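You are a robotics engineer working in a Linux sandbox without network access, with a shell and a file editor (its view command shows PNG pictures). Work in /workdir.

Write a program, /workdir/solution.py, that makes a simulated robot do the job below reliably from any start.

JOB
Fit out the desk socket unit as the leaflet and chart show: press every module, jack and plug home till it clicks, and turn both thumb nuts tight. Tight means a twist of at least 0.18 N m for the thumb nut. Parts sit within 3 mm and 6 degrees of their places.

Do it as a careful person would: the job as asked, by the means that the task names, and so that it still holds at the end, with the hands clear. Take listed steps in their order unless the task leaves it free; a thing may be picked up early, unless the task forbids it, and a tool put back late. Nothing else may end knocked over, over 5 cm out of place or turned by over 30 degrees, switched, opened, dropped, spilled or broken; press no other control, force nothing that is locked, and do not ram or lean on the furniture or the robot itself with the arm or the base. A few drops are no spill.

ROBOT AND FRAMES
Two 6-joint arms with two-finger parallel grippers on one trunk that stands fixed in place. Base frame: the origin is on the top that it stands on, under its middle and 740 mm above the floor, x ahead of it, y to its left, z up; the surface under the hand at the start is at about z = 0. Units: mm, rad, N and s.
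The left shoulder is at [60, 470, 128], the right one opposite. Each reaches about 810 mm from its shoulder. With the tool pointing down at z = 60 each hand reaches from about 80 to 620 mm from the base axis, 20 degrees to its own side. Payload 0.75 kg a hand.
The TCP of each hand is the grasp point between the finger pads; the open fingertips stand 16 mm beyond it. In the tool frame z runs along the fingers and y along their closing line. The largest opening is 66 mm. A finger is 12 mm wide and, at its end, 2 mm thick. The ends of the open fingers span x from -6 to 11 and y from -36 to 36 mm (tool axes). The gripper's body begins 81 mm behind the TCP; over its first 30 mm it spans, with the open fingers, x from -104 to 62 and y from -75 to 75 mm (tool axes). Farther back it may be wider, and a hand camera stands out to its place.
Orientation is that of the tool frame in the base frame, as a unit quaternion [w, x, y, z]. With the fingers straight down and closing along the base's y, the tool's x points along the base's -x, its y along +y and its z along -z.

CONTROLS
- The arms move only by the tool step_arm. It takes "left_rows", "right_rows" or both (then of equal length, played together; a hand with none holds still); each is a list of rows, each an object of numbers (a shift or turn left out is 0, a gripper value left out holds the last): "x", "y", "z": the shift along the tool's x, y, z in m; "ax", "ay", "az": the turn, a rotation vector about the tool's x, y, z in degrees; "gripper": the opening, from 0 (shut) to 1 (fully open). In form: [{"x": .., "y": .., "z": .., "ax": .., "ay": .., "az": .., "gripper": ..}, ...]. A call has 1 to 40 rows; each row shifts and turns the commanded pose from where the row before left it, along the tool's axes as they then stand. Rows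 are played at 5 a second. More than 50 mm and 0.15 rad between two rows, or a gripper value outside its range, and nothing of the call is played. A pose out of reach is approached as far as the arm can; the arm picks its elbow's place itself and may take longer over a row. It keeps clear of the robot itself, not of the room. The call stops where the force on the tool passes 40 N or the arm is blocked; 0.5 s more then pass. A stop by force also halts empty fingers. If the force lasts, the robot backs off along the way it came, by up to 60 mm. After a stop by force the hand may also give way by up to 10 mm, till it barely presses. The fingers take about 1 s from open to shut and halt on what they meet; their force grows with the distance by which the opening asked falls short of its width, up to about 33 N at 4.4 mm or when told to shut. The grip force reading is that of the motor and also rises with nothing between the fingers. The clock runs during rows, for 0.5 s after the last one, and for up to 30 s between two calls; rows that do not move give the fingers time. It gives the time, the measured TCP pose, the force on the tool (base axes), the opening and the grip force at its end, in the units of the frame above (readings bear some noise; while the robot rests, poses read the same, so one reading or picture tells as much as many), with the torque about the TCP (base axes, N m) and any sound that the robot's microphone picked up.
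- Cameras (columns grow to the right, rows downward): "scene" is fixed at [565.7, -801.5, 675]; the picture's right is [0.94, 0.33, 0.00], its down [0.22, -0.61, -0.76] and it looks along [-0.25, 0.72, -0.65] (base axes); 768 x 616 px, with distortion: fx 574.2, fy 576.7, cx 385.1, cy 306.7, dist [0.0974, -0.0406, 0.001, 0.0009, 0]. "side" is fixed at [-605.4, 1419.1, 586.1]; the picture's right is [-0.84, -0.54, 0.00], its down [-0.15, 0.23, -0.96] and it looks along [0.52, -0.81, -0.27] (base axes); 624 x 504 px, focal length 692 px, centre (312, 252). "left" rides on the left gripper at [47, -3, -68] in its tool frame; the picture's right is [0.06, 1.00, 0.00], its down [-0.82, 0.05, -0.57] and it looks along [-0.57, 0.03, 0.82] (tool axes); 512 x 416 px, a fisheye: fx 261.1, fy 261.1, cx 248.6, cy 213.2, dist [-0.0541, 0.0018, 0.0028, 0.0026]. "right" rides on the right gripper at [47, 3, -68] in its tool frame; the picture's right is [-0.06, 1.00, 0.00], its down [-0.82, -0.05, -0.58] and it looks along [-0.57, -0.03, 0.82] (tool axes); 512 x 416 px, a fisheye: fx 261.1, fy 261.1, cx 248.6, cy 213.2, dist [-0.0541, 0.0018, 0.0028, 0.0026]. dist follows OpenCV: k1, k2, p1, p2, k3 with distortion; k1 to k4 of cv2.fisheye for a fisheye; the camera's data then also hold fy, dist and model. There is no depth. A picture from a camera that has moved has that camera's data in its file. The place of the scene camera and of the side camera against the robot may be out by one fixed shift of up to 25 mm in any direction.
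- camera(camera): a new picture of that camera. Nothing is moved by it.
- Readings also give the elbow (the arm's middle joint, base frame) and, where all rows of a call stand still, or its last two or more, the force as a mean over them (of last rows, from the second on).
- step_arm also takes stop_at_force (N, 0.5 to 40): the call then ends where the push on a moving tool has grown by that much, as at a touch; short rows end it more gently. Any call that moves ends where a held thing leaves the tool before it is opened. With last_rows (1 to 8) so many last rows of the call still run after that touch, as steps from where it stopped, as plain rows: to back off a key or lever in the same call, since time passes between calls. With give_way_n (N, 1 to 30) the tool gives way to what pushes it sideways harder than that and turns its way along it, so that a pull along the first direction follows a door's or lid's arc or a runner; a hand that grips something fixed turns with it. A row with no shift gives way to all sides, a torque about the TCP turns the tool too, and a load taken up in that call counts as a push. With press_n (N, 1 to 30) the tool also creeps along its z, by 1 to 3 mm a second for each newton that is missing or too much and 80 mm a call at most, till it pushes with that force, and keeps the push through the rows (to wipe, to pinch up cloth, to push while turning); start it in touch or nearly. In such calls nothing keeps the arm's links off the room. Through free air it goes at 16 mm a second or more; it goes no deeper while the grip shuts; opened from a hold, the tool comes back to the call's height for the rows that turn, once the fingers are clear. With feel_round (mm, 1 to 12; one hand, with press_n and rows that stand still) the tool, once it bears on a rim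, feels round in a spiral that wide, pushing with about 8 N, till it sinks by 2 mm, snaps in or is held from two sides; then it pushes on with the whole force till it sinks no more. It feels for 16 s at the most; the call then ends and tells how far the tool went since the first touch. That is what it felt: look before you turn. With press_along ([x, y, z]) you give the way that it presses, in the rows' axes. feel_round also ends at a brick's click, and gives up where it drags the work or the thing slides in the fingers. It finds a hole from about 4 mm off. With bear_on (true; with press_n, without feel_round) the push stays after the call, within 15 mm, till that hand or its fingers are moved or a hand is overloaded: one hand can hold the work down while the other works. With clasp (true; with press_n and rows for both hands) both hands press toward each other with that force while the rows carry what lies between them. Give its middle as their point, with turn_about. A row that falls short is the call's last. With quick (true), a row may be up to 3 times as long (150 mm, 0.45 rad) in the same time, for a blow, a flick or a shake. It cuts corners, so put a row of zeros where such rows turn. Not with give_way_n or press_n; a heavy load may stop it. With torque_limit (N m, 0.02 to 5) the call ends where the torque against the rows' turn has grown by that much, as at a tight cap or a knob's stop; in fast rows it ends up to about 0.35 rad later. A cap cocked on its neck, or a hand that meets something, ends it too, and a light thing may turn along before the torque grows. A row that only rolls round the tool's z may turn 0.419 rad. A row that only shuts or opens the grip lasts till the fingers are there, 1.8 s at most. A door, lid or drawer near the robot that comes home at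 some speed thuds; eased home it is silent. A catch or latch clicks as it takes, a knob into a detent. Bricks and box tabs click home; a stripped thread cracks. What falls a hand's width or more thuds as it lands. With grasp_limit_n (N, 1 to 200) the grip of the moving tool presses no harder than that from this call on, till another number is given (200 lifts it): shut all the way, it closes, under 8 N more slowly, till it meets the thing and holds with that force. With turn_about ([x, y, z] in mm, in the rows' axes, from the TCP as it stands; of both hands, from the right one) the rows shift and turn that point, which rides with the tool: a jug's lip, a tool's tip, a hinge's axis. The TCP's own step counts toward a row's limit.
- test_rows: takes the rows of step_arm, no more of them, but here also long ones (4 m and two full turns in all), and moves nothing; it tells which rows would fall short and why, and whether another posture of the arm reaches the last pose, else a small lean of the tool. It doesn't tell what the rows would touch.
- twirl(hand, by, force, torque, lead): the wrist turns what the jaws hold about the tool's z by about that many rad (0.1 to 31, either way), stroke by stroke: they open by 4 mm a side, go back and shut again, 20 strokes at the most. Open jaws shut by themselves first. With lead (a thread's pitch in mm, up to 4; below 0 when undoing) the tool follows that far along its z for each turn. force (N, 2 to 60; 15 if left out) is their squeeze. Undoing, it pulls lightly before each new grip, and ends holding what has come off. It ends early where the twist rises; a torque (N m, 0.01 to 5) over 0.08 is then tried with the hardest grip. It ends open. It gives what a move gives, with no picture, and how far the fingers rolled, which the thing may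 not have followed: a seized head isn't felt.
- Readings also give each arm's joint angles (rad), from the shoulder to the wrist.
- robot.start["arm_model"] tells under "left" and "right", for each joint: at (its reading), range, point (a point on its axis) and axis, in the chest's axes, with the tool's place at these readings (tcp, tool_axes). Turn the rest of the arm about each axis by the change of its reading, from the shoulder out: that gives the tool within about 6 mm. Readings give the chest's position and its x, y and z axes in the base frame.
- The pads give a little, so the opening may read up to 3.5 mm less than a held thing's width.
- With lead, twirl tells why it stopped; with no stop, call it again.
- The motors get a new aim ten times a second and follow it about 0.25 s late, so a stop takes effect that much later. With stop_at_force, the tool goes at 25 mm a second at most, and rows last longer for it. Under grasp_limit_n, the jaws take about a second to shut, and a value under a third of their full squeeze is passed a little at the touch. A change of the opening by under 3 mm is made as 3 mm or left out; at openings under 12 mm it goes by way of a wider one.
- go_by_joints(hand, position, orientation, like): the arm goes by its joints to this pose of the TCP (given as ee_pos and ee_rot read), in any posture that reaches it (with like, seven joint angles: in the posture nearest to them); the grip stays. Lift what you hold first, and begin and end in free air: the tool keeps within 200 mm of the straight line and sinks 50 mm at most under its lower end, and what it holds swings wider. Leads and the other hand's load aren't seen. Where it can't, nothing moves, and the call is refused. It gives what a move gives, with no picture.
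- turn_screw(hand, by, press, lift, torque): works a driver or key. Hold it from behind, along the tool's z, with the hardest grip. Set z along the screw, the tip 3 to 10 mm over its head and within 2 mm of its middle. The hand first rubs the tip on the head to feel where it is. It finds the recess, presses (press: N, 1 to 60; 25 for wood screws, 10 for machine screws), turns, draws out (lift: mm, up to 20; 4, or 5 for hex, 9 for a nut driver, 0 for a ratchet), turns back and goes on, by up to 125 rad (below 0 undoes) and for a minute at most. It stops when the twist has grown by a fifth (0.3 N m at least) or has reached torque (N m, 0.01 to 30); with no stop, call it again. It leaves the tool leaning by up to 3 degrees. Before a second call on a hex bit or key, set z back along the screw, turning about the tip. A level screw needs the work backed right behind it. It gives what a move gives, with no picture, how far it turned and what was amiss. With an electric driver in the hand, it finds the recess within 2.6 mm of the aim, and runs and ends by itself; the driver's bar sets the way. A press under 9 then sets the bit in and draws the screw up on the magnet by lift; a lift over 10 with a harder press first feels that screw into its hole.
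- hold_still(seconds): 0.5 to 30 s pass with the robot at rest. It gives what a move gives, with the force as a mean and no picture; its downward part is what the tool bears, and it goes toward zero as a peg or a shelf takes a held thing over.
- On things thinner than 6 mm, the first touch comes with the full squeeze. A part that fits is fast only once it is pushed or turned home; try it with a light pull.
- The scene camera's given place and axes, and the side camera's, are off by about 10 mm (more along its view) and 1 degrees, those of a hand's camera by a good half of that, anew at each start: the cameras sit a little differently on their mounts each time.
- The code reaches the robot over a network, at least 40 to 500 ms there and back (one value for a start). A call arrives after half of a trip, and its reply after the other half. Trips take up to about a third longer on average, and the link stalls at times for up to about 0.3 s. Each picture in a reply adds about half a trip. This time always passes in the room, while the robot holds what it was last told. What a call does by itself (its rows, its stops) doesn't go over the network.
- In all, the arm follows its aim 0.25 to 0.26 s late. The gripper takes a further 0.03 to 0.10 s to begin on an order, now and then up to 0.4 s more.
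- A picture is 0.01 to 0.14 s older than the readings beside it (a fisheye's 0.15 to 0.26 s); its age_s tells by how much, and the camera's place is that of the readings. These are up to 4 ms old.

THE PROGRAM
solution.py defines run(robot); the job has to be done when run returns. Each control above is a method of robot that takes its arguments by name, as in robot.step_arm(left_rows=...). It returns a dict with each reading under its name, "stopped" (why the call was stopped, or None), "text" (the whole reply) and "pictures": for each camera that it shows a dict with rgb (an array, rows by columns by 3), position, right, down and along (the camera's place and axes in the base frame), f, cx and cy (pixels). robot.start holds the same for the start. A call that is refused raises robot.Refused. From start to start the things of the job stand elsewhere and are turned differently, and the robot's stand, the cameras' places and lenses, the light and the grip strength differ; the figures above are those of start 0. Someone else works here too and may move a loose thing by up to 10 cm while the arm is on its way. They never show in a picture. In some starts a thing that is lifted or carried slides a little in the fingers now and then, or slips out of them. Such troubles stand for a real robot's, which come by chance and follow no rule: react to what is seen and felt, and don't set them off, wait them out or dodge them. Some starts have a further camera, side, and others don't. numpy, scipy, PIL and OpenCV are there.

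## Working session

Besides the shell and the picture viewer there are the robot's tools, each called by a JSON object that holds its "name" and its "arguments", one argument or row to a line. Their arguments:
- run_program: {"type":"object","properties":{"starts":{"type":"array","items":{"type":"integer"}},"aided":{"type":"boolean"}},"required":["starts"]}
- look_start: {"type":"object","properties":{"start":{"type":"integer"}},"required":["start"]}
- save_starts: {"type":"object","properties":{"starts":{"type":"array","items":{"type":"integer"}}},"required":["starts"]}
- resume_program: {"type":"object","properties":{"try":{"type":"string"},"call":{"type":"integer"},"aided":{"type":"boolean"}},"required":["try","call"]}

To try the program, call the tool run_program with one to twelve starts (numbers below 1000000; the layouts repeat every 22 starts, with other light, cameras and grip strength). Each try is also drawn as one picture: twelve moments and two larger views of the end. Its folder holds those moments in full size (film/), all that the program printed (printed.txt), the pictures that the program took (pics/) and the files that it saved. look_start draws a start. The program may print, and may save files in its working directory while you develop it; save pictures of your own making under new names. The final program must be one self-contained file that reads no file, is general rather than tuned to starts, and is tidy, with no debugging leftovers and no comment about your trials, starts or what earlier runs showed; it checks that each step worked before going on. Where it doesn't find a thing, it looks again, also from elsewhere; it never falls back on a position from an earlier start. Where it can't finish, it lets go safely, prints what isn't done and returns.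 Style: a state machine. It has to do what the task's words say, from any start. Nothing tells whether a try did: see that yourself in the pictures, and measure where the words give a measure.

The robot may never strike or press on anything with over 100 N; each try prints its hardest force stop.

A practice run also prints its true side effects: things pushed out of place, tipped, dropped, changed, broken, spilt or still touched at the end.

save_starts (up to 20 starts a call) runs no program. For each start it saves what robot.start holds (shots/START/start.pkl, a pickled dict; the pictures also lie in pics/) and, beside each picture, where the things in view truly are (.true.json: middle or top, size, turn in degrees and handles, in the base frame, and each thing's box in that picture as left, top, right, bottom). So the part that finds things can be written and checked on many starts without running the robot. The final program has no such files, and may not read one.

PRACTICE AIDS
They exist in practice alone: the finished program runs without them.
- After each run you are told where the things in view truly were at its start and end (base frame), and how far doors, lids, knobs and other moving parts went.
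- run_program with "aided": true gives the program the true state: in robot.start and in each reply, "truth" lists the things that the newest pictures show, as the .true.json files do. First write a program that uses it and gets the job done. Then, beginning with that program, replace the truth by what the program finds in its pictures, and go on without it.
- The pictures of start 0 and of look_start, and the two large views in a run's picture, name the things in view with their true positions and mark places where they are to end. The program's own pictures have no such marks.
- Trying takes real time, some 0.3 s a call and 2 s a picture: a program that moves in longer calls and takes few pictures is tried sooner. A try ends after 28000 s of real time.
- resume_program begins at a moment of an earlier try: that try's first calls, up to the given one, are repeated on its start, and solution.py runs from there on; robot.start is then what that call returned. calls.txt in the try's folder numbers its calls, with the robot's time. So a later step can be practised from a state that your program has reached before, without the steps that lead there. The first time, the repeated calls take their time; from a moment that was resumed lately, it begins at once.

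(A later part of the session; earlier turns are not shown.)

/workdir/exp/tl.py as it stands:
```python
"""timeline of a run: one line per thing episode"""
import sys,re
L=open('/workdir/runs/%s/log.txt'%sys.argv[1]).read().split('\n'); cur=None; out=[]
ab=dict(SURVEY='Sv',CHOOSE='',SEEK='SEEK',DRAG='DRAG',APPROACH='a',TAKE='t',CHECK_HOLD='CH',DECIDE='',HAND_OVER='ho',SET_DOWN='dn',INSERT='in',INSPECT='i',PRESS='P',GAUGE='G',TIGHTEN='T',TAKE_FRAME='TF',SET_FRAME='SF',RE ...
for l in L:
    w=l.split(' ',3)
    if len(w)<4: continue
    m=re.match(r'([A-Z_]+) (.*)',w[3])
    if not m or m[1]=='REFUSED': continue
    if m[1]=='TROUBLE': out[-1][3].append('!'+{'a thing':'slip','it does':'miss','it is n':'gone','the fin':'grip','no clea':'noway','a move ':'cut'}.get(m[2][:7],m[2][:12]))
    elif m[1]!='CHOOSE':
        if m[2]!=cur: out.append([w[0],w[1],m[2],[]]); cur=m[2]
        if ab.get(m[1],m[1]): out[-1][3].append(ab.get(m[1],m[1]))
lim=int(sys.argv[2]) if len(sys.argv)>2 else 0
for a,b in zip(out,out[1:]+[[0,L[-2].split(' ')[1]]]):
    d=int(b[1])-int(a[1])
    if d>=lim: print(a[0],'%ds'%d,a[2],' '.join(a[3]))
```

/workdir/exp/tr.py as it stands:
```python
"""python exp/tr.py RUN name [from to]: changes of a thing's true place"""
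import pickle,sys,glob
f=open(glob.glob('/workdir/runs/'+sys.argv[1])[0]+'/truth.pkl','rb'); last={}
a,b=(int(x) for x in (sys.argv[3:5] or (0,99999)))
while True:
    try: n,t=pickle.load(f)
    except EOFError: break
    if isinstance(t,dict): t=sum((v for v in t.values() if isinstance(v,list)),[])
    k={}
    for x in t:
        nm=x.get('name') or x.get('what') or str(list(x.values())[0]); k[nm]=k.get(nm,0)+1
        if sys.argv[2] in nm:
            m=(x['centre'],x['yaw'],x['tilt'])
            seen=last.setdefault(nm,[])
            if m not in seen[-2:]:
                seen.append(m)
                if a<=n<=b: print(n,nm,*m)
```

```bash
cd /workdir; for s in 67 82 86 80 71 78 79 87 73 84; do echo == $s; python exp/tl.py 038_start$s 190 | cut -c1-330; done; python exp/tr.py 038_start67 receiver | tail -40
```

```text
== 67
64 409s receiver DRAG a t DRAG a t DRAG !gone SEEK DRAG a t DRAG a t DRAG a t DRAG a t DRAG a t CH dn
429 193s purple jack a t ho in i G i a t in
885 214s left thumb nut a t dn a t in i T
1214 653s receiver a t ho CH in CH in !miss CH in !miss CH in CH in !miss CH SEEK DRAG a t CH dn a t !grip SEEK a t ho CH SEEK
== 82
737 585s left thumb nut a t dn !slip SEEK a t CH !slip SEEK a t dn a t CH in i T T
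1050 645s left thumb nut a t ho CH in !miss CH in !miss CH in !miss CH in !miss CH in CH in CH in !miss CH in !miss CH in !miss CH in !miss CH in i T
== 86
2 283s None Sv
349 322s orange jack DRAG a t a t dn CH dn a t ho in CH in CH in i G i
721 285s purple jack a t DRAG a t DRAG a t DRAG a t a t ho in i P i
872 215s left thumb nut a t dn a t in i T
1061 258s charger a t ho in !miss CH in i P i
== 80
286 240s green jack a t dn a t ho in i G i a t in
809 223s left thumb nut a t dn a t in i T
== 71
358 323s purple jack a !gone SEEK a t CH dn DRAG a t dn a t ho in i G i a t in
825 209s left thumb nut a t dn a t in i T
918 192s right thumb nut a t in CH in i T
== 78
763 212s left thumb nut a t dn a t in i T
== 79
311 276s switch a t in !miss CH in !miss CH dn a t in i
756 197s left thumb nut a t dn a t in i T
== 87
400 210s green jack a t dn a t ho in i G i a t CH in
815 202s left thumb nut a t dn a t in i T
== 73
935 253s receiver a t CH ho CH ho in !miss CH in i P i G i
== 84
258 195s yellow jack a t ho dn a t in i G i a t dn
380 195s purple jack a t dn a t ho in i G i a t in
1305 receiver dongle [332.0, -19.0, 110.0] 104.0 62
1306 receiver dongle [333.0, -19.0, 110.0] 104.0 62
1307 receiver dongle [333.0, -18.0, 89.0] 105.0 62
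1309 receiver dongle [332.0, -16.0, 82.0] 104.0 62
1310 receiver dongle [334.0, -19.0, 58.0] 102.0 69
1311 receiver dongle [334.0, -18.0, 58.0] 102.0 69
1312 receiver dongle [331.0, -24.0, 57.0] 102.0 74
1313 receiver dongle [331.0, -23.0, 57.0] 102.0 75
1315 receiver dongle [331.0, -23.0, 101.0] 102.0 74
1317 receiver dongle [330.0, -23.0, 135.0] 102.0 74
1318 receiver dongle [321.0, -35.0, 128.0] -67.0 86
1319 receiver dongle [321.0, -35.0, 129.0] -67.0 86
1323 receiver dongle [322.0, -36.0, 96.0] -66.0 86
1325 receiver dongle [263.0, -28.0, 4.0] -5.0 90
1345 receiver dongle [264.0, -27.0, 4.0] -5.0 90
1346 receiver dongle [274.0, -26.0, 4.0] -5.0 90
1348 receiver dongle [275.0, -26.0, 4.0] -4.0 90
1349 receiver dongle [275.0, -27.0, 4.0] -4.0 90
1350 receiver dongle [280.0, -31.0, 4.0] -5.0 90
1351 receiver dongle [281.0, -31.0, 4.0] -5.0 90
1352 receiver dongle [281.0, -29.0, 4.0] -5.0 90
1353 receiver dongle [280.0, -29.0, 4.0] -5.0 90
1361 receiver dongle [280.0, -29.0, 4.0] -8.0 90
1362 receiver dongle [281.0, -29.0, 65.0] -8.0 90
1364 receiver dongle [318.0, 30.0, 129.0] 146.0 116
1369 receiver dongle [169.0, -51.0, 53.0] 135.0 91
1371 receiver dongle [169.0, -50.0, 53.0] 135.0 91
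1372 receiver dongle [167.0, -50.0, 12.0] 135.0 91
1373 receiver dongle [168.0, -49.0, 4.0] 135.0 91
1374 receiver dongle [168.0, -49.0, 4.0] 135.0 90
1385 receiver dongle [168.0, -49.0, 4.0] 136.0 90
1400 receiver dongle [167.0, -48.0, 4.0] 137.0 90
1401 receiver dongle [167.0, -48.0, 64.0] 137.0 90
1403 receiver dongle [325.0, -46.0, 188.0] 30.0 25
1406 receiver dongle [325.0, -46.0, 189.0] 30.0 25
1411 receiver dongle [326.0, -46.0, 189.0] 30.0 25
1417 receiver dongle [329.0, -38.0, 123.0] 92.0 47
1421 receiver dongle [329.0, -39.0, 123.0] 92.0 47
1422 receiver dongle [329.0, -40.0, 84.0] 90.0 47
1424 receiver dongle [331.0, -37.0, 54.0] 72.0 90
```

```bash
cd /workdir; W=190 ./lg 038_start67 1214 1440 'off|place|host|reached' | head -150
```

```text
1214   CHOOSE video dongle
1214   APPROACH receiver
1214   pick 5.1 right site 4.0 11.5 open 27.5 tilt 15 skew 0 [170.5 -309.2 4.0]
1216   lying 0.79 0.60 [-0.4 0.5 -0.1 0.0 0.0 0.9]
1216   TAKE receiver
1216   pick 4.9 right site 4.0 11.5 open 27.5 tilt 15 skew 0 [170.3 -308.7 3.9]
1219   lying 0.77 0.58 [0.0 -0.1 -0.1 0.0 0.0 -0.4]
1221   shut 10.9 11.5 [0.1 0.0 -0.1]
1223   load 0.72 0.49 [0.4 0.1 0.1] [0.0 -0.0 -0.1] 10.9 best 0.76 0.58 [0.8 -0.5 -0.2] [0.1 -12.9 -0.4]
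1223   DECIDE receiver
1223   next 3.5 right tilt 105
1223   HAND_OVER receiver
1223   meet [330.8 -51.3 173.9] site 20.5 15.8 V 120
1225   load 0.64 0.35 [0.2 0.0 0.2] [-0.0 -0.2 -0.0] 10.9 best 0.72 0.54 [1.8 -0.1 -2.3] [0.0 0.4 -0.0]
1231   load 0.69 0.48 [-0.3 0.1 0.2] [0.0 0.0 -0.0] 10.9 best 0.72 0.55 [0.6 0.1 3.9] [0.0 13.2 -0.0]
1234   shut 15.0 15.8 [0.8 0.2 0.1]
1238   load 0.17 0.29 [-0.4 0.0 -0.0] [-0.0 -0.1 0.1] 15.0 best 0.41 0.67 [-3.5 0.1 -3.1] [-0.1 -0.8 0.1]
1239   CHECK_HOLD receiver
1242   load 0.44 0.30 [-0.3 -0.0 -1.1] [0.0 0.3 -0.0] 14.8 best 0.69 0.62 [-6.2 5.6 -1.8] [-16.1 -7.6 -3.9]
1243   load 0.39 0.19 [-0.6 -0.1 -0.1] [0.0 -0.2 0.1] 14.8 best 0.54 0.29 [8.6 0.5 3.4] [-0.3 19.1 0.0]
1244   DECIDE receiver
1244   next 1.2 left tilt 17
1244   INSERT receiver
1248   load 0.36 0.15 [-0.6 -0.0 -0.2] [-0.0 -0.0 -0.0] 14.8 best 0.57 0.53 [3.0 -5.6 -0.9] [14.6 8.0 -0.4]
1249   CHECK_HOLD receiver
1252   load 0.65 0.54 [-0.5 -0.0 -0.8] [0.0 -0.2 0.0] 14.8
1253   load 0.44 0.26 [-0.5 -0.0 -0.2] [0.0 0.1 0.0] 14.8 best 0.60 0.48 [-3.2 -0.3 -1.7] [0.1 -18.7 -0.1]
1254   DECIDE receiver
1254   next 1.2 left tilt 17
1254   INSERT receiver
1258   load 0.37 0.16 [-0.3 -0.1 -0.1] [0.1 0.1 -0.0] 14.8 best 0.60 0.58 [3.2 -5.9 -2.3] [16.1 0.9 5.1]
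1260   over [0.1 0.0 2.8] [-0.5 0.9 0.0]
1261   TEXT [-1.4, 3.4, -3.8]
1262   felt [1.2 0.9 7.2] [0.4 0.9 -0.2]
1263   TEXT [2.4, 6.4, -3.8]
1264   felt [4.7 4.0 4.6] [-0.1 -0.2 0.6]
1265   load 0.35 0.20 [-0.1 -0.0 0.0] [0.0 -0.1 -0.0] 15.0 best 0.54 0.43 [-1.1 -6.1 -2.7] [15.4 -11.1 7.3]
1265   in? [5.1 -0.8 9.0 -19.0 -16.0 -0.7] hand 0.54 hole 0.43 0.7
1266   TROUBLE it does not go in
1266   RECOVER receiver
1268   CHECK_HOLD receiver
1271   load 0.54 0.27 [-0.4 -0.1 0.0] [0.0 0.2 0.0] 14.8 best 0.58 0.39 [-6.6 -0.3 6.0] [0.1 -23.7 -0.0]
1272   load 0.47 0.10 [-0.2 0.1 -0.1] [-0.1 -0.2 -0.0] 14.8 best 0.75 0.69 [-4.3 2.5 -0.0] [-7.5 -8.6 3.7]
1273   DECIDE receiver
1273   next 2.5 left tilt 22
1273   INSERT receiver
1277   load 0.52 0.16 [-0.2 0.1 -0.0] [-0.0 -0.0 -0.0] 14.8 best 0.76 0.69 [-2.5 5.5 -4.2] [-14.6 -9.6 1.2]
1281   over [-0.5 -0.5 7.7] [-0.5 0.9 0.0]
1282   TEXT [0.2, -0.4, -3.3]
1283   felt [1.2 -1.9 -3.7] [-1.5 3.7 -0.1]
1284   TEXT [-0.9, 2.2, -1.7]
1285   felt [1.6 -2.5 -5.7] [-0.2 1.7 -0.3]
1286   load 0.50 0.30 [-0.1 -0.1 -0.0] [0.0 0.1 0.0] 14.8 best 0.67 0.54 [-2.1 7.4 -8.6] [-21.5 -9.2 7.9]
1286   in? [-4.0 -10.4 0.3 -19.1 12.0 -13.1] hand 0.67 hole 0.55 -0.9
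1287   TROUBLE it does not go in
1287   RECOVER receiver
1289   CHECK_HOLD receiver
1292   load 0.55 0.34 [0.0 -0.1 0.3] [0.0 0.3 -0.1] 14.8
1293   load 0.60 0.31 [-1.2 0.1 -0.3] [-0.2 -0.9 0.1] 14.8
1294   DECIDE receiver
1294   next 3.9 left tilt 22
1294   INSERT receiver
1298   load 0.53 0.18 [-0.4 0.0 -0.1] [0.0 0.0 -0.1] 14.8 best 0.71 0.52 [-4.4 -2.9 2.9] [1.8 -1.5 9.8]
1299   CHECK_HOLD receiver
1302   load 0.53 0.30 [-0.6 -0.1 0.4] [0.0 -0.7 0.1] 14.8 best 0.59 0.49 [-3.4 -3.9 2.9] [0.3 -1.3 22.2]
1303   load 0.50 0.14 [-0.1 0.1 -0.0] [0.0 -0.1 -0.0] 14.8 best 0.58 0.36 [0.3 -0.2 -7.2] [-0.0 -0.4 0.1]
1304   DECIDE receiver
1304   next 4.3 left tilt 22
1304   INSERT receiver
1308   load 0.52 0.17 [-0.5 -0.2 -0.1] [0.1 0.0 -0.0] 14.8 best 0.70 0.58 [-1.0 1.5 -0.1] [2.6 -0.2 -14.5]
1309   over [-1.4 2.0 2.5] [-0.5 0.9 0.0]
1310   TEXT [1.1, -0.4, -2.0]
1311   felt [1.6 -0.5 -11.5] [-1.8 3.2 -1.2]
1312   TEXT [-4.4, -2.9, -1.7]
1313   felt [-0.7 -6.7 -13.5] [-0.3 1.4 0.5]
1314   load 0.40 0.06 [-0.1 0.0 -0.0] [-0.0 -0.0 -0.0] 14.8 best 0.51 0.29 [-4.7 0.0 -13.7] [0.0 -24.6 -0.1]
1314   in? [-10.7 -9.3 -2.9 -8.1 21.0 0.1] hand 0.51 hole 0.45 6.7
1315   TROUBLE it does not go in
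1315   RECOVER receiver
1317   CHECK_HOLD receiver
1320   load 0.26 0.24 [-0.1 -0.0 -0.4] [0.1 0.4 -0.2] 14.8 best 0.58 0.36 [-3.6 0.1 -38.2] [-0.0 -106.3 0.0]
1321   load 0.49 0.22 [0.3 -0.0 0.1] [-0.0 -0.0 -0.0] 14.8 best 0.58 0.43 [11.5 -0.1 25.5] [-0.1 89.0 -0.0]
1322   DECIDE receiver
1322   next inf left tilt 127
1327   CHOOSE receiver
1327   SEEK receiver
1327   seek 0 ((receiver, 0.00, None))
1329   seek 1 ((receiver, 0.00, None))
1332   seek 2 ((receiver, 0.72, [265.0 -28.0 7.0]))
1332   CHOOSE receiver
1332   drag 14.6 for inf
1332   DRAG receiver
1335   lying 0.76 0.61 [0.2 -0.1 -0.1 0.0 -0.0 -0.7]
1340   touch 2 -1.95 [-0.1 -0.5 1.1]
1341   touch 3 -1.46 [-1.6 -3.8 0.6]
1342   touch 4 -3.46 [-0.4 -1.0 0.1]
1343   touch 5 -3.66 [1.3 2.8 -1.3]
1344   touch 6 -3.75 [0.6 0.3 4.9]
1345   touch 7 -3.93 [-1.1 -0.5 11.2]
1346   dragged [-2.0 2.1 -3.9] [-2.1 -3.5 2.2]
1347   dragged [-1.6 2.0 -3.9] [0.8 4.7 4.7]
1348   dragged [-1.1 1.2 -3.7] [0.0 5.6 5.4]
1349   dragged [-0.2 0.7 -4.0] [-0.9 2.5 4.9]
1350   dragged [4.8 -2.9 -3.8] [-0.4 3.8 1.9]
1351   dragged [5.6 -3.4 -3.9] [-2.9 -3.4 1.6]
1352   dragged [4.7 -0.9 -3.8] [-1.9 -5.1 2.1]
1354   CHOOSE receiver
1354   APPROACH receiver
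1354   pick 10.5 right site 15.5 31.0 open 47.0 tilt 8 skew 0 [279.5 -28.2 7.4]
1356   lying 0.81 0.66 [3.1 -1.6 -0.0 -0.0 -0.0 -0.3]
1356   TAKE receiver
1356   pick 10.5 right site 15.5 31.0 open 47.0 tilt 8 skew 0 [282.6 -29.8 7.3]
1359   lying 0.75 0.50 [-0.1 0.4 -0.1 -0.0 0.1 -0.8]
1361   shut 29.9 31.0 [0.7 2.2 0.6]
1363   load 0.67 0.38 [-0.1 -0.1 -0.0] [-0.3 0.2 0.5] 29.9 best 0.77 0.65 [-4.1 -0.1 5.6] [-0.3 24.2 0.3]
1363   CHECK_HOLD receiver
1366   load 0.53 0.27 [-0.4 0.1 0.0] [0.0 0.1 0.1] 29.9 best 0.71 0.58 [-0.5 0.1 2.4] [0.1 6.4 -0.1]
1367   load 0.62 0.38 [-0.3 0.1 0.0] [-0.1 -0.1 0.2] 29.9 best 0.66 0.49 [0.6 0.6 -1.5] [-0.0 -18.0 0.2]
1368   DECIDE receiver
1368   next 9.0 right tilt 90
1368   SET_DOWN receiver
1368   down at [170.0 -50.0 4.0] [-1.0 0.0 0.0]
1370   load 0.71 0.49 [-0.7 0.3 -0.2] [-0.3 0.1 0.6] 29.9
1373   down [0.2 1.2 0.9] [0.2 0.9 4.1]
1376   CHOOSE receiver
1376   APPROACH receiver
1376   pick 5.7 left site 4.0 11.5 open 27.5 tilt 15 skew 0 [170.2 -48.8 4.0]
1379   lying 0.83 0.70 [-0.3 -0.0 -0.0 0.0 -0.0 0.3]
1379   TAKE receiver
1379   pick 5.5 left site 4.0 11.5 open 20.5 tilt 15 skew 0 [170.0 -48.9 3.9]
1383   lying 0.75 0.50 [-0.6 0.1 -0.1 -0.0 -0.0 0.6]
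1385   shut 14.8 11.5 [-0.6 -0.9 -0.7]
1386   TROUBLE the fingers did not shut on it as they should
1386   RECOVER receiver
1388   CHOOSE receiver
1388   SEEK receiver
1388   seek 0 ((receiver, 0.00, None))
1390   seek 1 ((receiver, 0.00, None))
1392   seek 2 ((receiver, 0.78, [170.0 -48.0 4.0]))
1392   CHOOSE receiver
1392   APPROACH receiver
1392   pick 6.8 right site 4.0 11.5 open 20.5 tilt 15 skew 0 [170.5 -48.0 3.6]
1395   lying 0.83 0.70 [-0.5 -0.2 -0.0 0.0 0.0 0.4]
1395   TAKE receiver
1395   pick 6.7 right site 4.0 11.5 open 20.5 tilt 15 skew 0 [170.1 -48.3 3.6]
1398   lying 0.82 0.69 [0.2 0.5 -0.0 0.0 -0.0 -0.1]
1400   shut 10.9 11.5 [0.9 1.3 -0.8]
1402   load 0.69 0.40 [0.1 -0.1 -0.2] [0.1 0.2 -0.2] 10.9
1402   DECIDE receiver
1402   next 4.1 right tilt 104
```

```bash
cd /workdir; python exp/tr.py 038_start67 receiver | awk '$1>1210 && $1<1306' | cut -d' ' -f1,4-
```

```text
1221 [168.0, -310.0, 4.0] 2.0 90
1222 [169.0, -310.0, 65.0] 2.0 90
1224 [327.0, -47.0, 188.0] -149.0 24
1229 [327.0, -47.0, 189.0] -149.0 24
1237 [327.0, -47.0, 190.0] -149.0 24
1240 [331.0, -39.0, 124.0] -89.0 47
1245 [332.0, -16.0, 102.0] -97.0 17
1246 [332.0, -16.0, 103.0] -97.0 17
1247 [333.0, -17.0, 77.0] -96.0 17
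1249 [333.0, -17.0, 102.0] -96.0 17
1250 [321.0, 62.0, 125.0] -67.0 60
1251 [321.0, 62.0, 126.0] -67.0 60
1253 [321.0, 61.0, 126.0] -67.0 60
1255 [331.0, -16.0, 103.0] -97.0 16
1256 [331.0, -17.0, 103.0] -97.0 17
1257 [333.0, -17.0, 78.0] -97.0 16
1258 [333.0, -17.0, 78.0] -97.0 17
1259 [332.0, -15.0, 67.0] -97.0 17
1260 [332.0, -17.0, 68.0] -97.0 17
1261 [334.0, -15.0, 65.0] -96.0 17
1262 [334.0, -15.0, 65.0] -96.0 16
1263 [336.0, -11.0, 63.0] -91.0 22
1266 [337.0, -11.0, 90.0] -91.0 22
1268 [336.0, -11.0, 124.0] -91.0 21
1269 [322.0, 63.0, 128.0] -66.0 64
1273 [322.0, 63.0, 129.0] -66.0 64
1274 [331.0, -16.0, 112.0] 84.0 40
1275 [331.0, -16.0, 112.0] 84.0 39
1276 [332.0, -14.0, 86.0] 84.0 40
1277 [332.0, -14.0, 87.0] 84.0 40
1278 [331.0, -16.0, 74.0] 84.0 40
1279 [332.0, -16.0, 79.0] 84.0 40
1280 [331.0, -15.0, 75.0] 84.0 40
1281 [331.0, -16.0, 83.0] 84.0 40
1282 [333.0, -18.0, 62.0] 83.0 53
1283 [333.0, -17.0, 62.0] 83.0 53
1284 [333.0, -18.0, 60.0] 82.0 60
1285 [333.0, -17.0, 61.0] 82.0 59
1287 [333.0, -16.0, 97.0] 82.0 59
1288 [333.0, -16.0, 98.0] 82.0 59
1289 [333.0, -16.0, 135.0] 82.0 59
1290 [322.0, 64.0, 127.0] -67.0 77
1291 [322.0, 64.0, 128.0] -67.0 77
1295 [333.0, -16.0, 112.0] 83.0 58
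1296 [333.0, -16.0, 113.0] 83.0 58
1297 [333.0, -16.0, 91.0] 83.0 58
1299 [333.0, -16.0, 119.0] 83.0 58
1300 [320.0, 64.0, 126.0] -67.0 78
1305 [332.0, -19.0, 110.0] 104.0 62
```

```bash
cd /workdir; cat exp/sh.py | head -30; python exp/sh.py 038_start67 1223-1258 size=200 cols=6 r=28
```

```text
"""python exp/sh.py RUN n1 n2 .. [r=60] [size=250] [cols=4] : zoomed fits (n or a-b ranges); tag=xx filters"""
import sys; sys.path.insert(0,'/workdir/exp')
from lib import *
run=glob.glob('/workdir/runs/%s'%sys.argv[1])[0]; o=dict(r=45,size=250,cols=4,tag='',ov=1,out='/workdir/v/a.png'); ns=[]
for a in sys.argv[2:]:
    if '=' in a: k,v=a.split('='); o[k]=type(o[k])(v)
    elif '-' in a: ns+=range(int(a.split('-')[0]),int(a.split('-')[1])+1)
    else: ns.append(int(a))
th={t.name:t for t in make_things()}; ims=[]
for s in read_shows(run):
    if s['n'] in ns and o['tag'] in s['tag']:
        v=pic_view(run,s['view'],s['n']-int(os.environ.get('SKIP',0))); sh=th[s['name']].shape
        ims.append(label(zoom(v,apply(s['T'],sh.middle if s['at'] is None else s['at']),o['r'],[(sh,s['T'])]*o['ov'],o['size']),'%d %s %s'%(s['n'],s['tag'],s['name'])))
mont(ims,o['cols'],o['out'])
```

View /workdir/v/a.png

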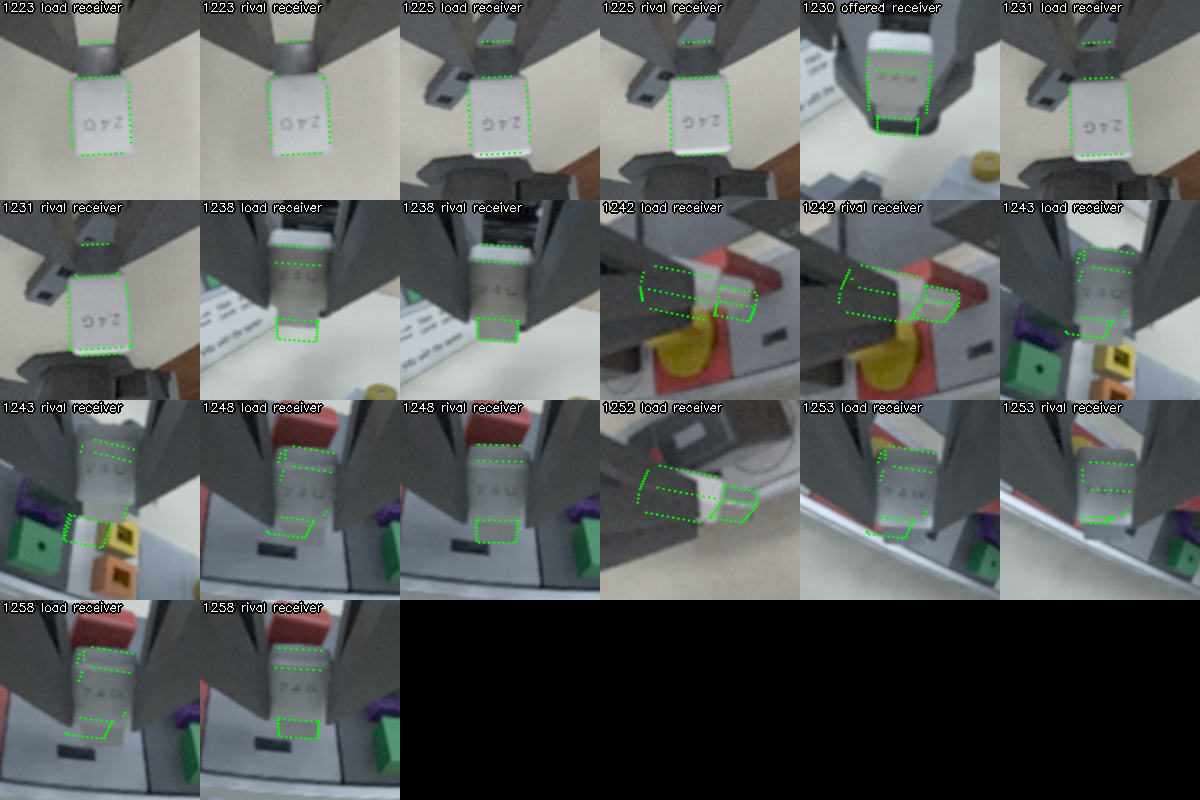

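```bash
cd /workdir; W=170 ./lg 038_start82 737 1260 'off|place|host|reached|stroke|turned|APPROACH|TAKE|DECIDE|RECOVER|TEXT|seek' | cut -c1-150 | head -150
```

```text
737   frame heights (-0.18, -1.29)
737   CHOOSE top frame
737   pick 4.1 right site 8.5 24.7 open 40.7 tilt 0 skew 0 [359.7 -208.8 7.7]
740   lying 0.84 0.68 [-1.0 0.9 0.1 0.2 0.0 -1.0]
740   pick 4.1 right site 8.5 24.7 open 40.7 tilt 0 skew 0 [358.7 -208.0 7.8]
743   lying 0.83 0.66 [-0.2 0.2 0.1 0.1 0.0 -2.9]
745   shut 24.6 24.7 [-2.1 -0.8 0.0]
747   load 0.85 0.69 [0.2 -0.2 0.3] [0.0 -0.2 -0.0] 24.6
747   next 4.0 right tilt 0
747   SET_DOWN left thumb nut
747   down at [240.0 -40.0 6.9] [0.0 0.0 1.0]
749   TROUBLE a thing left the fingers
750   CHOOSE left thumb nut
750   SEEK left thumb nut
754   CHOOSE left thumb nut
754   pick 5.6 right site 8.5 24.7 open 40.7 tilt 0 skew 0 [336.6 -236.6 6.8]
756   lying 0.72 0.45 [-0.2 -1.0 -0.0 -0.0 -0.0 -2.7]
756   pick 5.6 right site 8.5 24.7 open 40.7 tilt 0 skew 0 [336.4 -237.6 6.8]
759   lying 0.70 0.38 [0.3 0.4 0.1 0.0 -0.1 0.0]
761   shut 24.6 24.7 [-0.2 -0.4 -0.2]
763   load 0.66 0.31 [0.7 0.1 0.0] [0.3 0.7 -0.0] 24.6 best 0.80 0.59 [-0.5 -0.1 4.4] [-0.1 -1.5 0.0]
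763   CHECK_HOLD left thumb nut
765   TROUBLE a thing left the fingers
767   CHOOSE left thumb nut
767   SEEK left thumb nut
771   CHOOSE left thumb nut
771   pick 5.6 right site 8.5 24.7 open 40.7 tilt 0 skew 0 [391.7 -257.0 6.8]
773   lying 0.74 0.45 [0.6 -0.1 -0.1 0.2 0.1 4.7]
773   pick 5.6 right site 8.5 24.7 open 40.7 tilt 0 skew 0 [392.3 -257.2 6.8]
776   lying 0.73 0.48 [0.1 -0.4 -0.0 0.0 -0.1 2.7]
779   shut 24.6 24.7 [1.7 1.2 0.8]
781   load 0.72 0.42 [-0.8 -0.0 0.2] [0.1 -1.0 0.0] 24.6 best 0.82 0.62 [-1.6 -0.1 3.1] [-0.0 -0.6 0.0]
781   next 5.5 right tilt 1
781   SET_DOWN left thumb nut
781   down at [240.0 -40.0 6.9] [0.0 0.0 1.0]
783   load 0.72 0.42 [0.1 -0.1 0.5] [-0.2 1.3 0.0] 24.6
786   down [0.1 -0.8 -0.4] [-0.2 0.6 -1.2]
789   CHOOSE left thumb nut
789   pick 1.0 left site 8.5 24.7 open 40.7 tilt 0 skew 0 [240.1 -40.8 6.9]
792   lying 0.72 0.38 [-1.4 0.7 -0.0 -0.1 0.1 4.8]
792   pick 0.6 left site 8.5 24.7 open 40.7 tilt 0 skew 0 [238.7 -40.0 6.9]
795   lying 0.66 0.43 [-0.0 0.1 -0.0 -0.0 0.2 0.2]
798   shut 24.2 24.7 [-1.0 1.8 -0.6]
800   load 0.62 0.29 [0.4 -0.0 -0.2] [-0.1 0.4 0.0] 24.2 best 0.75 0.50 [-1.4 -0.2 4.6] [-0.1 -4.8 0.0]
800   CHECK_HOLD left thumb nut
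803   load 0.58 0.31 [0.1 0.1 0.2] [0.0 -0.3 0.0] 24.2 best 0.78 0.65 [3.0 -0.2 3.7] [0.0 -0.0 -0.0]
804   load 0.64 0.31 [-0.5 -0.2 0.2] [-0.0 -0.5 -0.0] 24.2 best 0.75 0.57 [-1.7 0.0 -0.6] [-0.0 -18.9 0.0]
805   next 0.0 left tilt 1
805   INSERT left thumb nut
809   load 0.71 0.33 [0.2 -0.0 0.8] [-0.1 1.3 -0.0] 24.2 best 0.74 0.47 [-3.3 -0.0 5.1] [0.0 -4.0 0.0]
813   over [-1.0 1.1 2.7] [-0.7 0.7 0.0]
815   felt [-0.3 -0.6 -9.9] [0.2 0.1 -1.0]
816   load 0.74 0.42 [0.1 -0.2 0.6] [-0.2 1.3 -0.0] 24.2 best 0.77 0.57 [-2.5 -0.0 5.2] [0.0 10.3 -0.0]
816   in? [-0.7 -0.3 -10.1 -0.9 -1.0 0.1] hand 0.74 hole 0.66 -6.0
818   INSPECT left thumb nut
819   seated 0.66 0.30 [-0.6 -0.8 -5.9 0.2 -0.6 0.0]
820   CHOOSE left thumb nut
820   TIGHTEN left thumb nut
822   seated 0.68 0.22 [-0.8 -0.8 -5.8 0.2 -0.6 -0.0]
898   seated 0.68 0.32 [-0.1 -0.5 -5.7 0.8 -0.4 0.0]
898   CHOOSE left thumb nut
898   TIGHTEN left thumb nut
900   seated 0.67 0.32 [-0.5 -0.4 -5.7 0.6 -0.8 0.0]
980   seated 0.66 0.33 [-0.1 -0.0 -5.8 0.0 -0.1 0.0]
980   CHOOSE left thumb nut
980   pick 0.1 right site 8.5 24.7 open 40.7 tilt 0 skew 0 [268.9 -265.6 7.6]
983   lying 0.79 0.61 [0.4 0.3 0.0 -0.1 -0.1 -1.5]
983   pick 0.1 right site 8.5 24.7 open 40.7 tilt 0 skew 0 [269.3 -265.3 7.6]
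986   lying 0.81 0.63 [0.2 0.6 0.1 0.1 -0.1 -0.6]
989   shut 24.6 24.7 [-1.0 -0.2 0.2]
991   load 0.80 0.57 [-0.1 -0.1 0.5] [0.1 -0.3 0.0] 24.6
991   next 0.0 right tilt 0
991   INSERT right thumb nut
995   load 0.80 0.58 [-0.0 -0.1 0.3] [-0.1 -0.1 0.0] 24.6
996   over [-0.4 -0.6 2.4] [-0.6 -0.8 0.0]
998   felt [-0.6 -0.4 0.1] [0.9 -0.5 -1.1]
999   load 0.90 0.80 [0.3 -0.1 -0.1] [-0.2 0.0 0.0] 24.6
999   in? [-0.3 -0.0 -0.5 -0.1 -0.7 -0.0] hand 0.90 hole 0.90 -0.5
1001   INSPECT right thumb nut
1002   seated 0.83 0.64 [0.1 -0.4 0.6 0.6 -0.3 -0.0]
1003   CHOOSE right thumb nut
1003   TIGHTEN right thumb nut
1005   seated 0.86 0.70 [-0.1 -0.3 0.1 0.3 -0.7 -0.1]
1050   seated 0.81 0.60 [-0.2 0.0 -6.2 0.2 0.2 -0.1]
1050   CHOOSE right thumb nut
1050   pick 7.1 right site 8.5 24.7 open 40.7 tilt 45 skew 0 [298.6 218.5 58.2]
1052   lying 0.74 0.47 [-1.9 -1.9 -0.1 0.2 0.0 13.1]
1052   pick 5.8 right site 8.5 24.7 open 40.7 tilt 45 skew 0 [296.7 216.7 58.1]
1056   lying 0.73 0.53 [0.2 -3.0 0.0 0.1 -0.0 -8.5]
1058   shut 24.2 24.7 [1.1 3.2 0.3]
1060   load 0.73 0.51 [-0.2 -0.1 0.3] [-0.0 0.3 0.0] 24.2
1060   next 3.5 right tilt 135
1060   HAND_OVER left thumb nut
1060   meet [333.4 -53.2 181.9] site 8.5 24.7 V 135
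1062   load 0.72 0.46 [-0.3 -0.0 0.1] [-0.1 -0.1 0.1] 24.2
1068   load 0.72 0.46 [-0.3 -0.0 0.0] [0.1 -0.1 -0.1] 24.2
1071   shut 24.6 24.7 [-0.4 3.2 0.6]
1073   REFUSED go_by_joints it found no way there; nothing moved
1075   load 0.51 0.14 [0.2 -0.3 0.1] [-0.1 0.1 0.0] 24.6 best 0.77 0.55 [-2.5 -0.1 -2.4] [-0.1 -0.9 0.0]
1076   CHECK_HOLD left thumb nut
1079   load 0.67 0.43 [-0.2 0.1 -1.3] [0.1 -0.4 0.0] 24.6 best 0.75 0.57 [0.3 1.4 -3.4] [-9.8 1.4 -7.5]
1080   load 0.48 0.16 [0.1 -0.2 0.1] [-0.2 0.3 -0.0] 24.6 best 0.79 0.66 [-2.8 -0.6 0.7] [7.2 -2.5 7.3]
1081   next 0.2 left tilt 10
1081   INSERT left thumb nut
1085   load 0.51 0.17 [0.3 0.1 0.2] [0.1 0.5 -0.1] 24.6 best 0.81 0.61 [-1.9 -0.7 -0.3] [7.3 -3.9 -13.5]
1086   over [-0.3 1.0 1.7] [-0.7 0.7 0.0]
1088   felt [-3.9 -7.0 7.0] [-0.9 0.3 1.0]
1089   load 0.54 0.22 [-0.4 -0.1 0.0] [-0.1 -0.0 0.0] 24.2 best 0.79 0.56 [-1.1 -1.0 -0.9] [11.0 8.8 14.4]
1089   in? [-2.7 -8.7 7.9 -10.0 6.4 -17.1] hand 0.79 hole 0.52 -5.2
1090   TROUBLE it does not go in
1092   CHECK_HOLD left thumb nut
1095   load 0.69 0.47 [0.3 -0.0 -0.2] [-0.1 1.0 -0.0] 24.2 best 0.78 0.61 [0.4 0.3 -1.8] [-8.9 0.4 -7.1]
1096   load 0.56 0.21 [-0.6 -0.1 0.0] [-0.1 0.1 -0.0] 24.2 best 0.80 0.66 [-2.9 -0.9 3.1] [18.0 7.8 14.0]
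1097   next 1.8 left tilt 19
1097   INSERT left thumb nut
1101   load 0.60 0.22 [-0.4 -0.4 -0.1] [-0.3 -0.0 0.0] 24.2 best 0.81 0.60 [-3.0 -0.8 2.8] [18.0 8.4 21.9]
1102   over [0.3 0.2 2.9] [-0.7 0.7 0.0]
1104   felt [-0.7 -0.9 1.3] [-1.7 0.3 -1.2]
1105   load 0.61 0.25 [-0.7 0.0 -0.3] [-0.0 0.2 -0.0] 24.2 best 0.82 0.63 [-2.9 -0.8 2.4] [18.7 7.0 21.9]
1105   in? [-1.8 -3.0 -0.5 3.3 15.7 -24.7] hand 0.82 hole 0.62 2.4
1106   TROUBLE it does not go in
1108   CHECK_HOLD left thumb nut
1111   load 0.78 0.62 [-0.0 -0.0 0.2] [-0.0 0.2 -0.0] 24.2
1112   load 0.55 0.21 [-0.6 0.1 -0.0] [0.2 0.1 -0.0] 24.2 best 0.80 0.68 [-2.9 -0.9 3.0] [17.1 7.0 7.2]
1113   next 1.7 left tilt 18
1113   INSERT left thumb nut
1117   load 0.62 0.28 [-0.2 -0.2 -0.2] [-0.1 -0.4 0.1] 24.2 best 0.84 0.69 [-2.7 -0.8 2.8] [17.8 8.0 13.9]
1118   over [-1.5 1.8 1.6] [-0.7 0.7 0.0]
1120   felt [-0.7 -0.6 0.8] [0.0 0.8 1.2]
1121   load 0.60 0.22 [-0.5 -0.0 -0.2] [0.2 -0.1 -0.0] 24.2 best 0.81 0.60 [-2.7 -0.6 2.8] [12.1 0.9 -22.1]
1121   in? [1.1 2.0 0.2 -12.3 -11.5 19.5] hand 0.81 hole 0.60 2.2
1122   TROUBLE it does not go in
1124   CHECK_HOLD left thumb nut
1127   load 0.75 0.53 [0.0 -0.0 0.3] [0.0 -0.1 0.0] 24.2
1128   load 0.56 0.22 [-0.6 0.0 0.0] [0.1 0.2 -0.0] 24.2 best 0.79 0.63 [-2.9 -0.7 3.2] [12.2 1.3 -22.2]
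1129   next 1.8 left tilt 19
1129   INSERT left thumb nut
1133   load 0.59 0.20 [-0.6 -0.2 -0.0] [-0.1 0.2 -0.0] 24.2 best 0.81 0.64 [-2.9 -0.6 3.2] [12.0 1.3 -22.3]
1137   over [-1.5 -1.2 3.0] [-0.7 0.7 0.0]
1139   felt [0.3 -0.7 2.3] [-1.6 1.3 0.2]
1140   load 0.59 0.17 [-0.0 -0.5 -0.0] [-0.3 -0.2 0.0] 24.2 best 0.74 0.47 [-2.5 -1.5 2.7] [20.1 13.9 0.1]
1140   in? [0.5 -3.6 1.1 -5.6 21.6 -5.6] hand 0.74 hole 0.56 2.0
1141   TROUBLE it does not go in
1143   CHECK_HOLD left thumb nut
1146   load 0.71 0.46 [-0.3 -0.0 0.3] [0.0 -0.2 -0.0] 24.2 best 0.74 0.50 [-0.4 0.2 -0.3] [0.0 7.0 -0.0]
1147   load 0.54 0.16 [0.4 -0.3 0.2] [-0.2 0.0 -0.0] 24.2 best 0.74 0.48 [-2.0 -1.5 4.5] [17.4 14.5 -13.4]
1148   next 1.9 left tilt 19
1148   INSERT left thumb nut
1152   load 0.56 0.14 [0.1 0.2 -0.0] [0.0 -0.1 0.0] 24.2 best 0.78 0.51 [-1.8 -1.1 4.6] [13.6 12.9 -21.4]
1153   CHECK_HOLD left thumb nut
```

```bash
cd /workdir; cat exp/t_load2.py; cat exp/tr.py; sed -n 1,44p exp/lib.py; cat src/e_parts.py; grep -c CHECK_HOLD runs/03[458]*/log.txt | tr '\n' ' '
```

```text
import sys; sys.path.insert(0,'/workdir/exp')
from lib import *
import lib, types
lib.log=lambda *a,**k: None
th={t.name:t for t in make_things()}; ims=[]
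for spec in sys.argv[1:]:
  name,ns=spec.split(':'); run='/workdir/runs/'+name; ns=list(map(int,ns.split(',')))
  for s in read_shows(run):
    if s['n'] in ns and s['tag']=='load':
        view=pic_view(run,s['view']); thing=th[s['name']]; T=s['T']
        arm=types.SimpleNamespace(load=thing,tool=view.tool,known_grasp=inv(view.tool)@T,width=view.opening)
        t0=time.time(); near,best=Scout.fit_load(None,view,arm,((0.8, 0.35, 0.5), (0.7, 1, 0.7)),[])
        R=view.tool[:3,:3]; d=np.degrees(R.T@difference(best.T,T)[3:])
        print(name,s['n'],'%.2f %.2f | %.2f %.2f'%(near.merit,near.score,best.merit,best.score),(inv(view.tool)@best.T-arm.known_grasp)[:3,3],d,'%.1fs'%(time.time()-t0))
        ims.append(label(zoom(view,apply(view.tool,PAD),45,[(thing.shape,best.T)],230),'%d'%s['n']))
mont(ims,4,'/workdir/v/a.png')
"""python exp/tr.py RUN name [from to]: changes of a thing's true place"""
import pickle,sys,glob
f=open(glob.glob('/workdir/runs/'+sys.argv[1])[0]+'/truth.pkl','rb'); last={}
a,b=(int(x) for x in (sys.argv[3:5] or (0,99999)))
while True:
    try: n,t=pickle.load(f)
    except EOFError: break
    if isinstance(t,dict): t=sum((v for v in t.values() if isinstance(v,list)),[])
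    k={}
    for x in t:
        nm=x.get('name') or x.get('what') or str(list(x.values())[0]); k[nm]=k.get(nm,0)+1
        if sys.argv[2] in nm:
            m=(x['centre'],x['yaw'],x['tilt'])
            seen=last.setdefault(nm,[])
            if m not in seen[-2:]:
                seen.append(m)
                if a<=n<=b: print(n,nm,*m)
import glob,pickle,time,sys,os,re
def log(*a,**k): pass
def show(*a,**k): pass
for _f in sorted(glob.glob('/workdir/src/[a-y]_*.py')): exec(compile(open(_f).read(),_f,'exec'))
np.set_printoptions(suppress=True,linewidth=200,precision=2)
def tool(p,yaw=0,tilt=0,roll=0): return pose(p,rot_z(rad(yaw))@rot_y(rad(tilt))@rot_x(rad(roll))@DOWN)
def bgr(v): return np.clip(24*np.expm1(v.tone[:,:,::-1]/TONES),0,255).astype(np.uint8)
def overlay(v,items,s=2,box=None,gamma=1.0,rot=False,mask=False):
    im=bgr(v)
    if gamma!=1: im=(255*(im/255.)**gamma).astype(np.uint8)
    if mask: im[cv2.morphologyEx(v.free,cv2.MORPH_GRADIENT,np.ones((2,2),np.uint8))>0]=(255,0,0)
    x0,y0=0,0
    if box is not None:
        x0,y0,x1,y1=[int(b) for b in box]; im=cv2.copyMakeBorder(im,600,600,600,600,0)[y0+600:y1+600,x0+600:x1+600]
    im=cv2.resize(im,None,fx=s,fy=s,interpolation=cv2.INTER_CUBIC if s>1 else cv2.INTER_AREA)
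    for k,(sh,T) in enumerate(items):
        idx=seen_points(v,sh,T,[it for j,it in enumerate(items) if j!=k],most=5000) if hasattr(sh,'n1') else slice(None)
        for u in (v.project(apply(T,sh.points[idx]))-(x0,y0)+0.5)*s-0.5:
            cv2.circle(im,(int(u[0]*16),int(u[1]*16)),10 if s<4 else 14,[(0,255,0),(255,0,255),(0,255,255),(255,255,0)][k%4],-1,cv2.LINE_AA,4)
    return cv2.rotate(im,cv2.ROTATE_180) if rot else im
def zoom(v,p,r,items=(),size=300,gamma=.6,**kw):
    c=np.clip(v.project(p),-200,700); k=norm(v.project(p+v.T[:3,0]*r)-v.project(p)); k=min(max(int(k),8),250)
    return cv2.resize(overlay(v,list(items),size/2/k,(int(c[0])-k,int(c[1])-k,int(c[0])+k,int(c[1])+k),gamma=gamma,rot=True,**kw),(size,size))
def label(im,t):
    for k,l in enumerate(t.split('\n')):
        cv2.putText(im,l,(2,11+12*k),0,.4,(0,0,0),3); cv2.putText(im,l,(2,11+12*k),0,.4,(255,255,255),1)
    return im
def mont(ims,n,out):
    H=max(i.shape[0] for i in ims); W=max(i.shape[1] for i in ims)
    ims=[cv2.copyMakeBorder(i,0,H-i.shape[0],0,W-i.shape[1],0) for i in ims]
    while len(ims)%n: ims.append(np.zeros_like(ims[0]))
    cv2.imwrite(out,np.vstack([np.hstack(ims[i:i+n]) for i in range(0,len(ims),n)]))
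def extra(text): return ' | '.join(l for l in text.split('\n') if l.strip() and not re.match(r'(t:|stops so far|left_|right_|chest|(left|right) joints allow)',l))
def pack(v): return (cv2.imencode('.png',v.tone)[1],{k:x for k,x in v.__dict__.items() if k not in('tone','free','unmasked','maps')})
def unpack(e):
    v=View.__new__(View); v.__dict__.update(e[1]); v.tone=cv2.imdecode(e[0],1); v.maps=None
    v.free=np.zeros(v.tone.shape[:2],np.uint8); v.free[3:-3,3:-3]=1
    y,x=np.ogrid[:v.height,:v.width]; v.free[np.hypot(x-v.centre[0],y-v.centre[1])>262]=0; v.unmasked=v.free.copy()
    if hasattr(v,'tool'): mask_own_fingers(v,inv(v.tool)@v.T,v.opening)
    return v
def rectify(v,z,xr,yr,s=1):
    X,Y=np.meshgrid(np.arange(xr[1],xr[0],-1/s),np.arange(yr[1],yr[0],-1/s),indexing='ij'); uv=v.project(np.stack([X,Y,X*0+z],-1))
    return (sample(bgr(v),uv)*v.is_free(uv)[...,None]).astype(np.uint8)
KINDS='MODULE JACK FRAME NUT PLUG CHARGER STICK RECEIVER DONGLE'.split()


# ---------------------------------------------------------------- the job's things

def tipped(axis, degrees):
    return rot(axis, rad(degrees))


FRAME_STEP = 3
UPRIGHT, OVERTURNED = np.eye(3), tipped(0, 180)
QUARTER_TURN, HALF_TURN = pose(R=tipped(2, 90)), pose(R=tipped(2, 180))
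FLAT = (tipped(1, 90), tipped(0, 90), OVERTURNED)


class Kind:
    """What things of one sort share.

    rests are the ways that they can lie, the usual one first, and relays what it costs to set them down so, by the rest's number.
    sites are where the fingers take them: (height, closing axis, width, how far the tips pass the axis, cost).
    depth is how far they go in, straddle the opening with which the fingertips press on them, and catch the bounds of
    how high they stand over their seat while they rest on its catch."""

    def __init__(self, rests, relays, sites, depth, straddle=0.0, catch=(2.2, 6)):
        self.rests, self.relays, self.sites, self.depth, self.straddle, self.catch = rests, relays, sites, depth, straddle, catch
        self.grasps = None


def both_ways(height, widths, beyond, costs=(0, 0)):
    return [(height, axis, width, beyond, cost) for axis, width, cost in zip((EX, EY), widths, costs)]


MODULE = Kind((UPRIGHT, tipped(0, 86), tipped(1, 86), OVERTURNED), {0: 0, 1: 2, 2: 2},
              both_ways(38.5, (46.8, 46.8), 4) + both_ways(12, (42.7, 42.7), 4, (1, 1)), 30, 34)
JACK = Kind((tipped(1, 84), tipped(0, 82), UPRIGHT, OVERTURNED), {0: 0, 1: 0.5, 2: 2},
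            both_ways(24.3, (17.8, 20.7), 3.8, (0.3, 0)) + both_ways(6.5, (13.9, 15.6), 3.5) + both_ways(10, (13.9, 15.6), -1, (2, 2))
            + [(14.4, EZ, 28.8, 3.5, 1)], 18, 14, (0.8, 2.5))
FRAME = Kind((UPRIGHT,), {}, [], 24)
NUT = Kind((UPRIGHT, tipped(0, 90)), {0: 0}, both_ways(8.5, (24.7, 24.7), 4), 6.5)
PLUG = Kind((UPRIGHT, tipped(1, 48), tipped(1, 135), tipped(0, 70), OVERTURNED), {0: 4},
            both_ways(28.5, (5.8, 23.6), 4, (0, 0.7)) + both_ways(19.2, (35.7, 35.7), 2, (3, 3)), 15.8)
CHARGER = Kind(FLAT, {0: 0, 1: 0.5}, both_ways(51, (22.6, 35.8), 5) + both_ways(29, (22.6, 35.8), 4.5) + [(41.1, EZ, 43.3, -2.5, 1)], 19.5)
STICK = Kind(FLAT, {0: 0}, both_ways(36, (9, 18), 2) + both_ways(17, (9, 18), 2, (0.2, 0.2)), 9)
RECEIVER = Kind(FLAT, {0: 0}, both_ways(25, (8, 15.8), 1.8, (1, 1)) + both_ways(20.5, (8, 15.8), 1.8) + both_ways(14, (8, 15.8), 1.8, (0.2, 0.2))
                + [(4, EY, 11.5, 1.8, 0.3), (1.8, EY, 11.5, 1.8, 2), (15.5, EZ, 31, 1.8, 1)], 10)
DONGLE = Kind(FLAT, {0: 0}, both_ways(52, (12, 28), 3, (0.3, 0.3)) + both_ways(27, (12, 28), 3), 9)


class Thing:
    """One loose part, with its step of the leaflet, its seat in the unit's axes and the part that takes it.

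    turns is how often it looks alike in a full turn about its z, and slot its pose when it stands in the rack.
    A twofold module has two like holes, each with a catch for one part only; it is proven when a trial fit has shown
    that it stands the right way round."""

    def __init__(self, name, step, kind, shape, colour, seat, host=None, turns=2, slot=None):
        self.name, self.step, self.kind, self.shape, self.colour = name, step, kind, shape, colour
        self.seat, self.host, self.turns, self.slot = np.array(seat, float), host, turns, slot
        self.heights = np.arange(-NUT_TRAVEL if kind is NUT else 0, kind.depth, 1.3)
        self.mishaps, self.empty_places, self.efforts, self.misses, self.presses, self.searches = [], [], 0, 0, 0, 0
        self.pose, self.offered, self.twofold, self.proven = None, False, False, False
        self.lose(None)

    def resting(self, R):
        """Its pose when it lies in the way R with its middle over the origin."""
        return pose(np.r_[-(R @ self.shape.middle)[:2], -(self.shape.corners @ R[2]).min()], R)

    @property
    def middle(self):
        return apply(self.pose, self.shape.middle)

    @property
    def on_trial(self):
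        return bool(self.host) and self.host.twofold and not self.host.proven and self.kind is not RECEIVER

    @property
    def stage(self):
        """When it is due: trial fits come straight after the modules."""
        return 1.5 if self.on_trial else self.step

    def lose(self, where):
        self.former_pose, self.pose, self.merit, self.last_seen, self.examined = self.pose, None, 0.0, where, set()
        self.entered, self.clicked, self.home = False, False, False


def make_things():
    """The parts in the places that the chart gives them; the front is towards the robot."""
    modules = (("switch", "rocker", "black"), ("white socket", "socket", "white"), ("red socket", "socket", "red"),
               ("charging module", "usb", "grey"), ("black carrier", "carrier", "black"), ("white carrier", "carrier", "white"),
               ("blank module", "blank", "grey"))
    bays = {number: Thing(name, 1, MODULE, module_shape(face), colour, (0, bay_y(number), HOUSING_TOP - 30), turns=4 if face == "blank" else 2)
            for number, (name, face, colour) in enumerate(modules, 1)}
    front, back = -11.5, 11.5

    def plugged(name, step, kind, shape, colour, host, x=0.0, **options):
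        top, host.twofold = host.seat[2] + host.shape.hi[2], host.kind is MODULE and x != 0
        return Thing(name, step, kind, shape, colour, (x, host.seat[1], top - kind.depth), host, **options)

    ports = (("purple", (4.8, 14.5), 5, back), ("green", (6.0,), 5, front), ("yellow", (11, 12), 6, back), ("orange", (11, 12), 6, front))
    jacks = [plugged(colour + " jack", 2, JACK, jack_shape(port), colour, bays[number], x, slot=pose((RACK_X, 75 + 50 * k, RACK_TOP - JACK.depth)))
             for k, (colour, port, number, x) in enumerate(ports)]
    frame = Thing("top frame", FRAME_STEP, FRAME, frame_shape(), None, (0, 0, HOUSING_TOP))
    nuts = [Thing(hand + " thumb nut", 4, NUT, nut_shape(), "yellow", (0, STUD_Y * SIDE[hand], STUD_TOP - NUT.depth), turns=12) for hand in HANDS]
    return list(bays.values()) + jacks + [frame] + nuts + [
        plugged("safety plug", 5, PLUG, plug_shape(), "yellow", bays[3]),
        plugged("charger", 5, CHARGER, charger_shape(), "black", bays[2]),
        plugged("receiver", 6, RECEIVER, dongle_shape((4.3, 11.5, 10), (8, 15.8, 31), 2), "white", bays[4], front),
        plugged("memory stick", 6, STICK, dongle_shape((4.3, 11.5, 9), (9, 18, 49), 2), "red", bays[4], back, slot=pose((RACK_X, 20, 15))),
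        plugged("video dongle", 6, DONGLE, dongle_shape((4.2, 14, 9), (12, 28, 69), 2), "black", jacks[0], back, slot=pose((RACK_X, -80, 15)))]
runs/034_start1/log.txt:7 runs/034_start12/log.txt:9 runs/034_start13/log.txt:7 runs/034_start14/log.txt:7 runs/034_start15/log.txt:9 runs/034_start16/log.txt:10 runs/034_start17/log.txt:2 runs/034_start18/log.txt:10 runs/034_start19/log.txt:19 runs/034_start20/log.txt:2 runs/034_start21/log.txt:4 runs/034_start5/log.txt:2 runs/035_start44/log.txt:10 runs/035_start46/log.txt:6 runs/035_start47/log.txt:5 runs/035_start48/log.txt:12 runs/035_start50/log.txt:12 runs/035_start51/log.txt:2 runs/035_start52/log.txt:2 runs/035_start53/log.txt:4 runs/035_start54/log.txt:5 runs/035_start55/log.txt:8 runs/035_start61/log.txt:10 runs/035_start63/log.txt:5 runs/038_start66/log.txt:6 runs/038_start67/log.txt:12 runs/038_start71/log.txt:7 runs/038_start73/log.txt:5 runs/038_start78/log.txt:5 runs/038_start79/log.txt:6 runs/038_start80/log.txt:5 runs/038_start81/log.txt:4 runs/038_start82/log.txt:22 runs/038_start84/log.txt:3 runs/038_start86/log.txt:9 runs/038_start87/log.txt:6 
```

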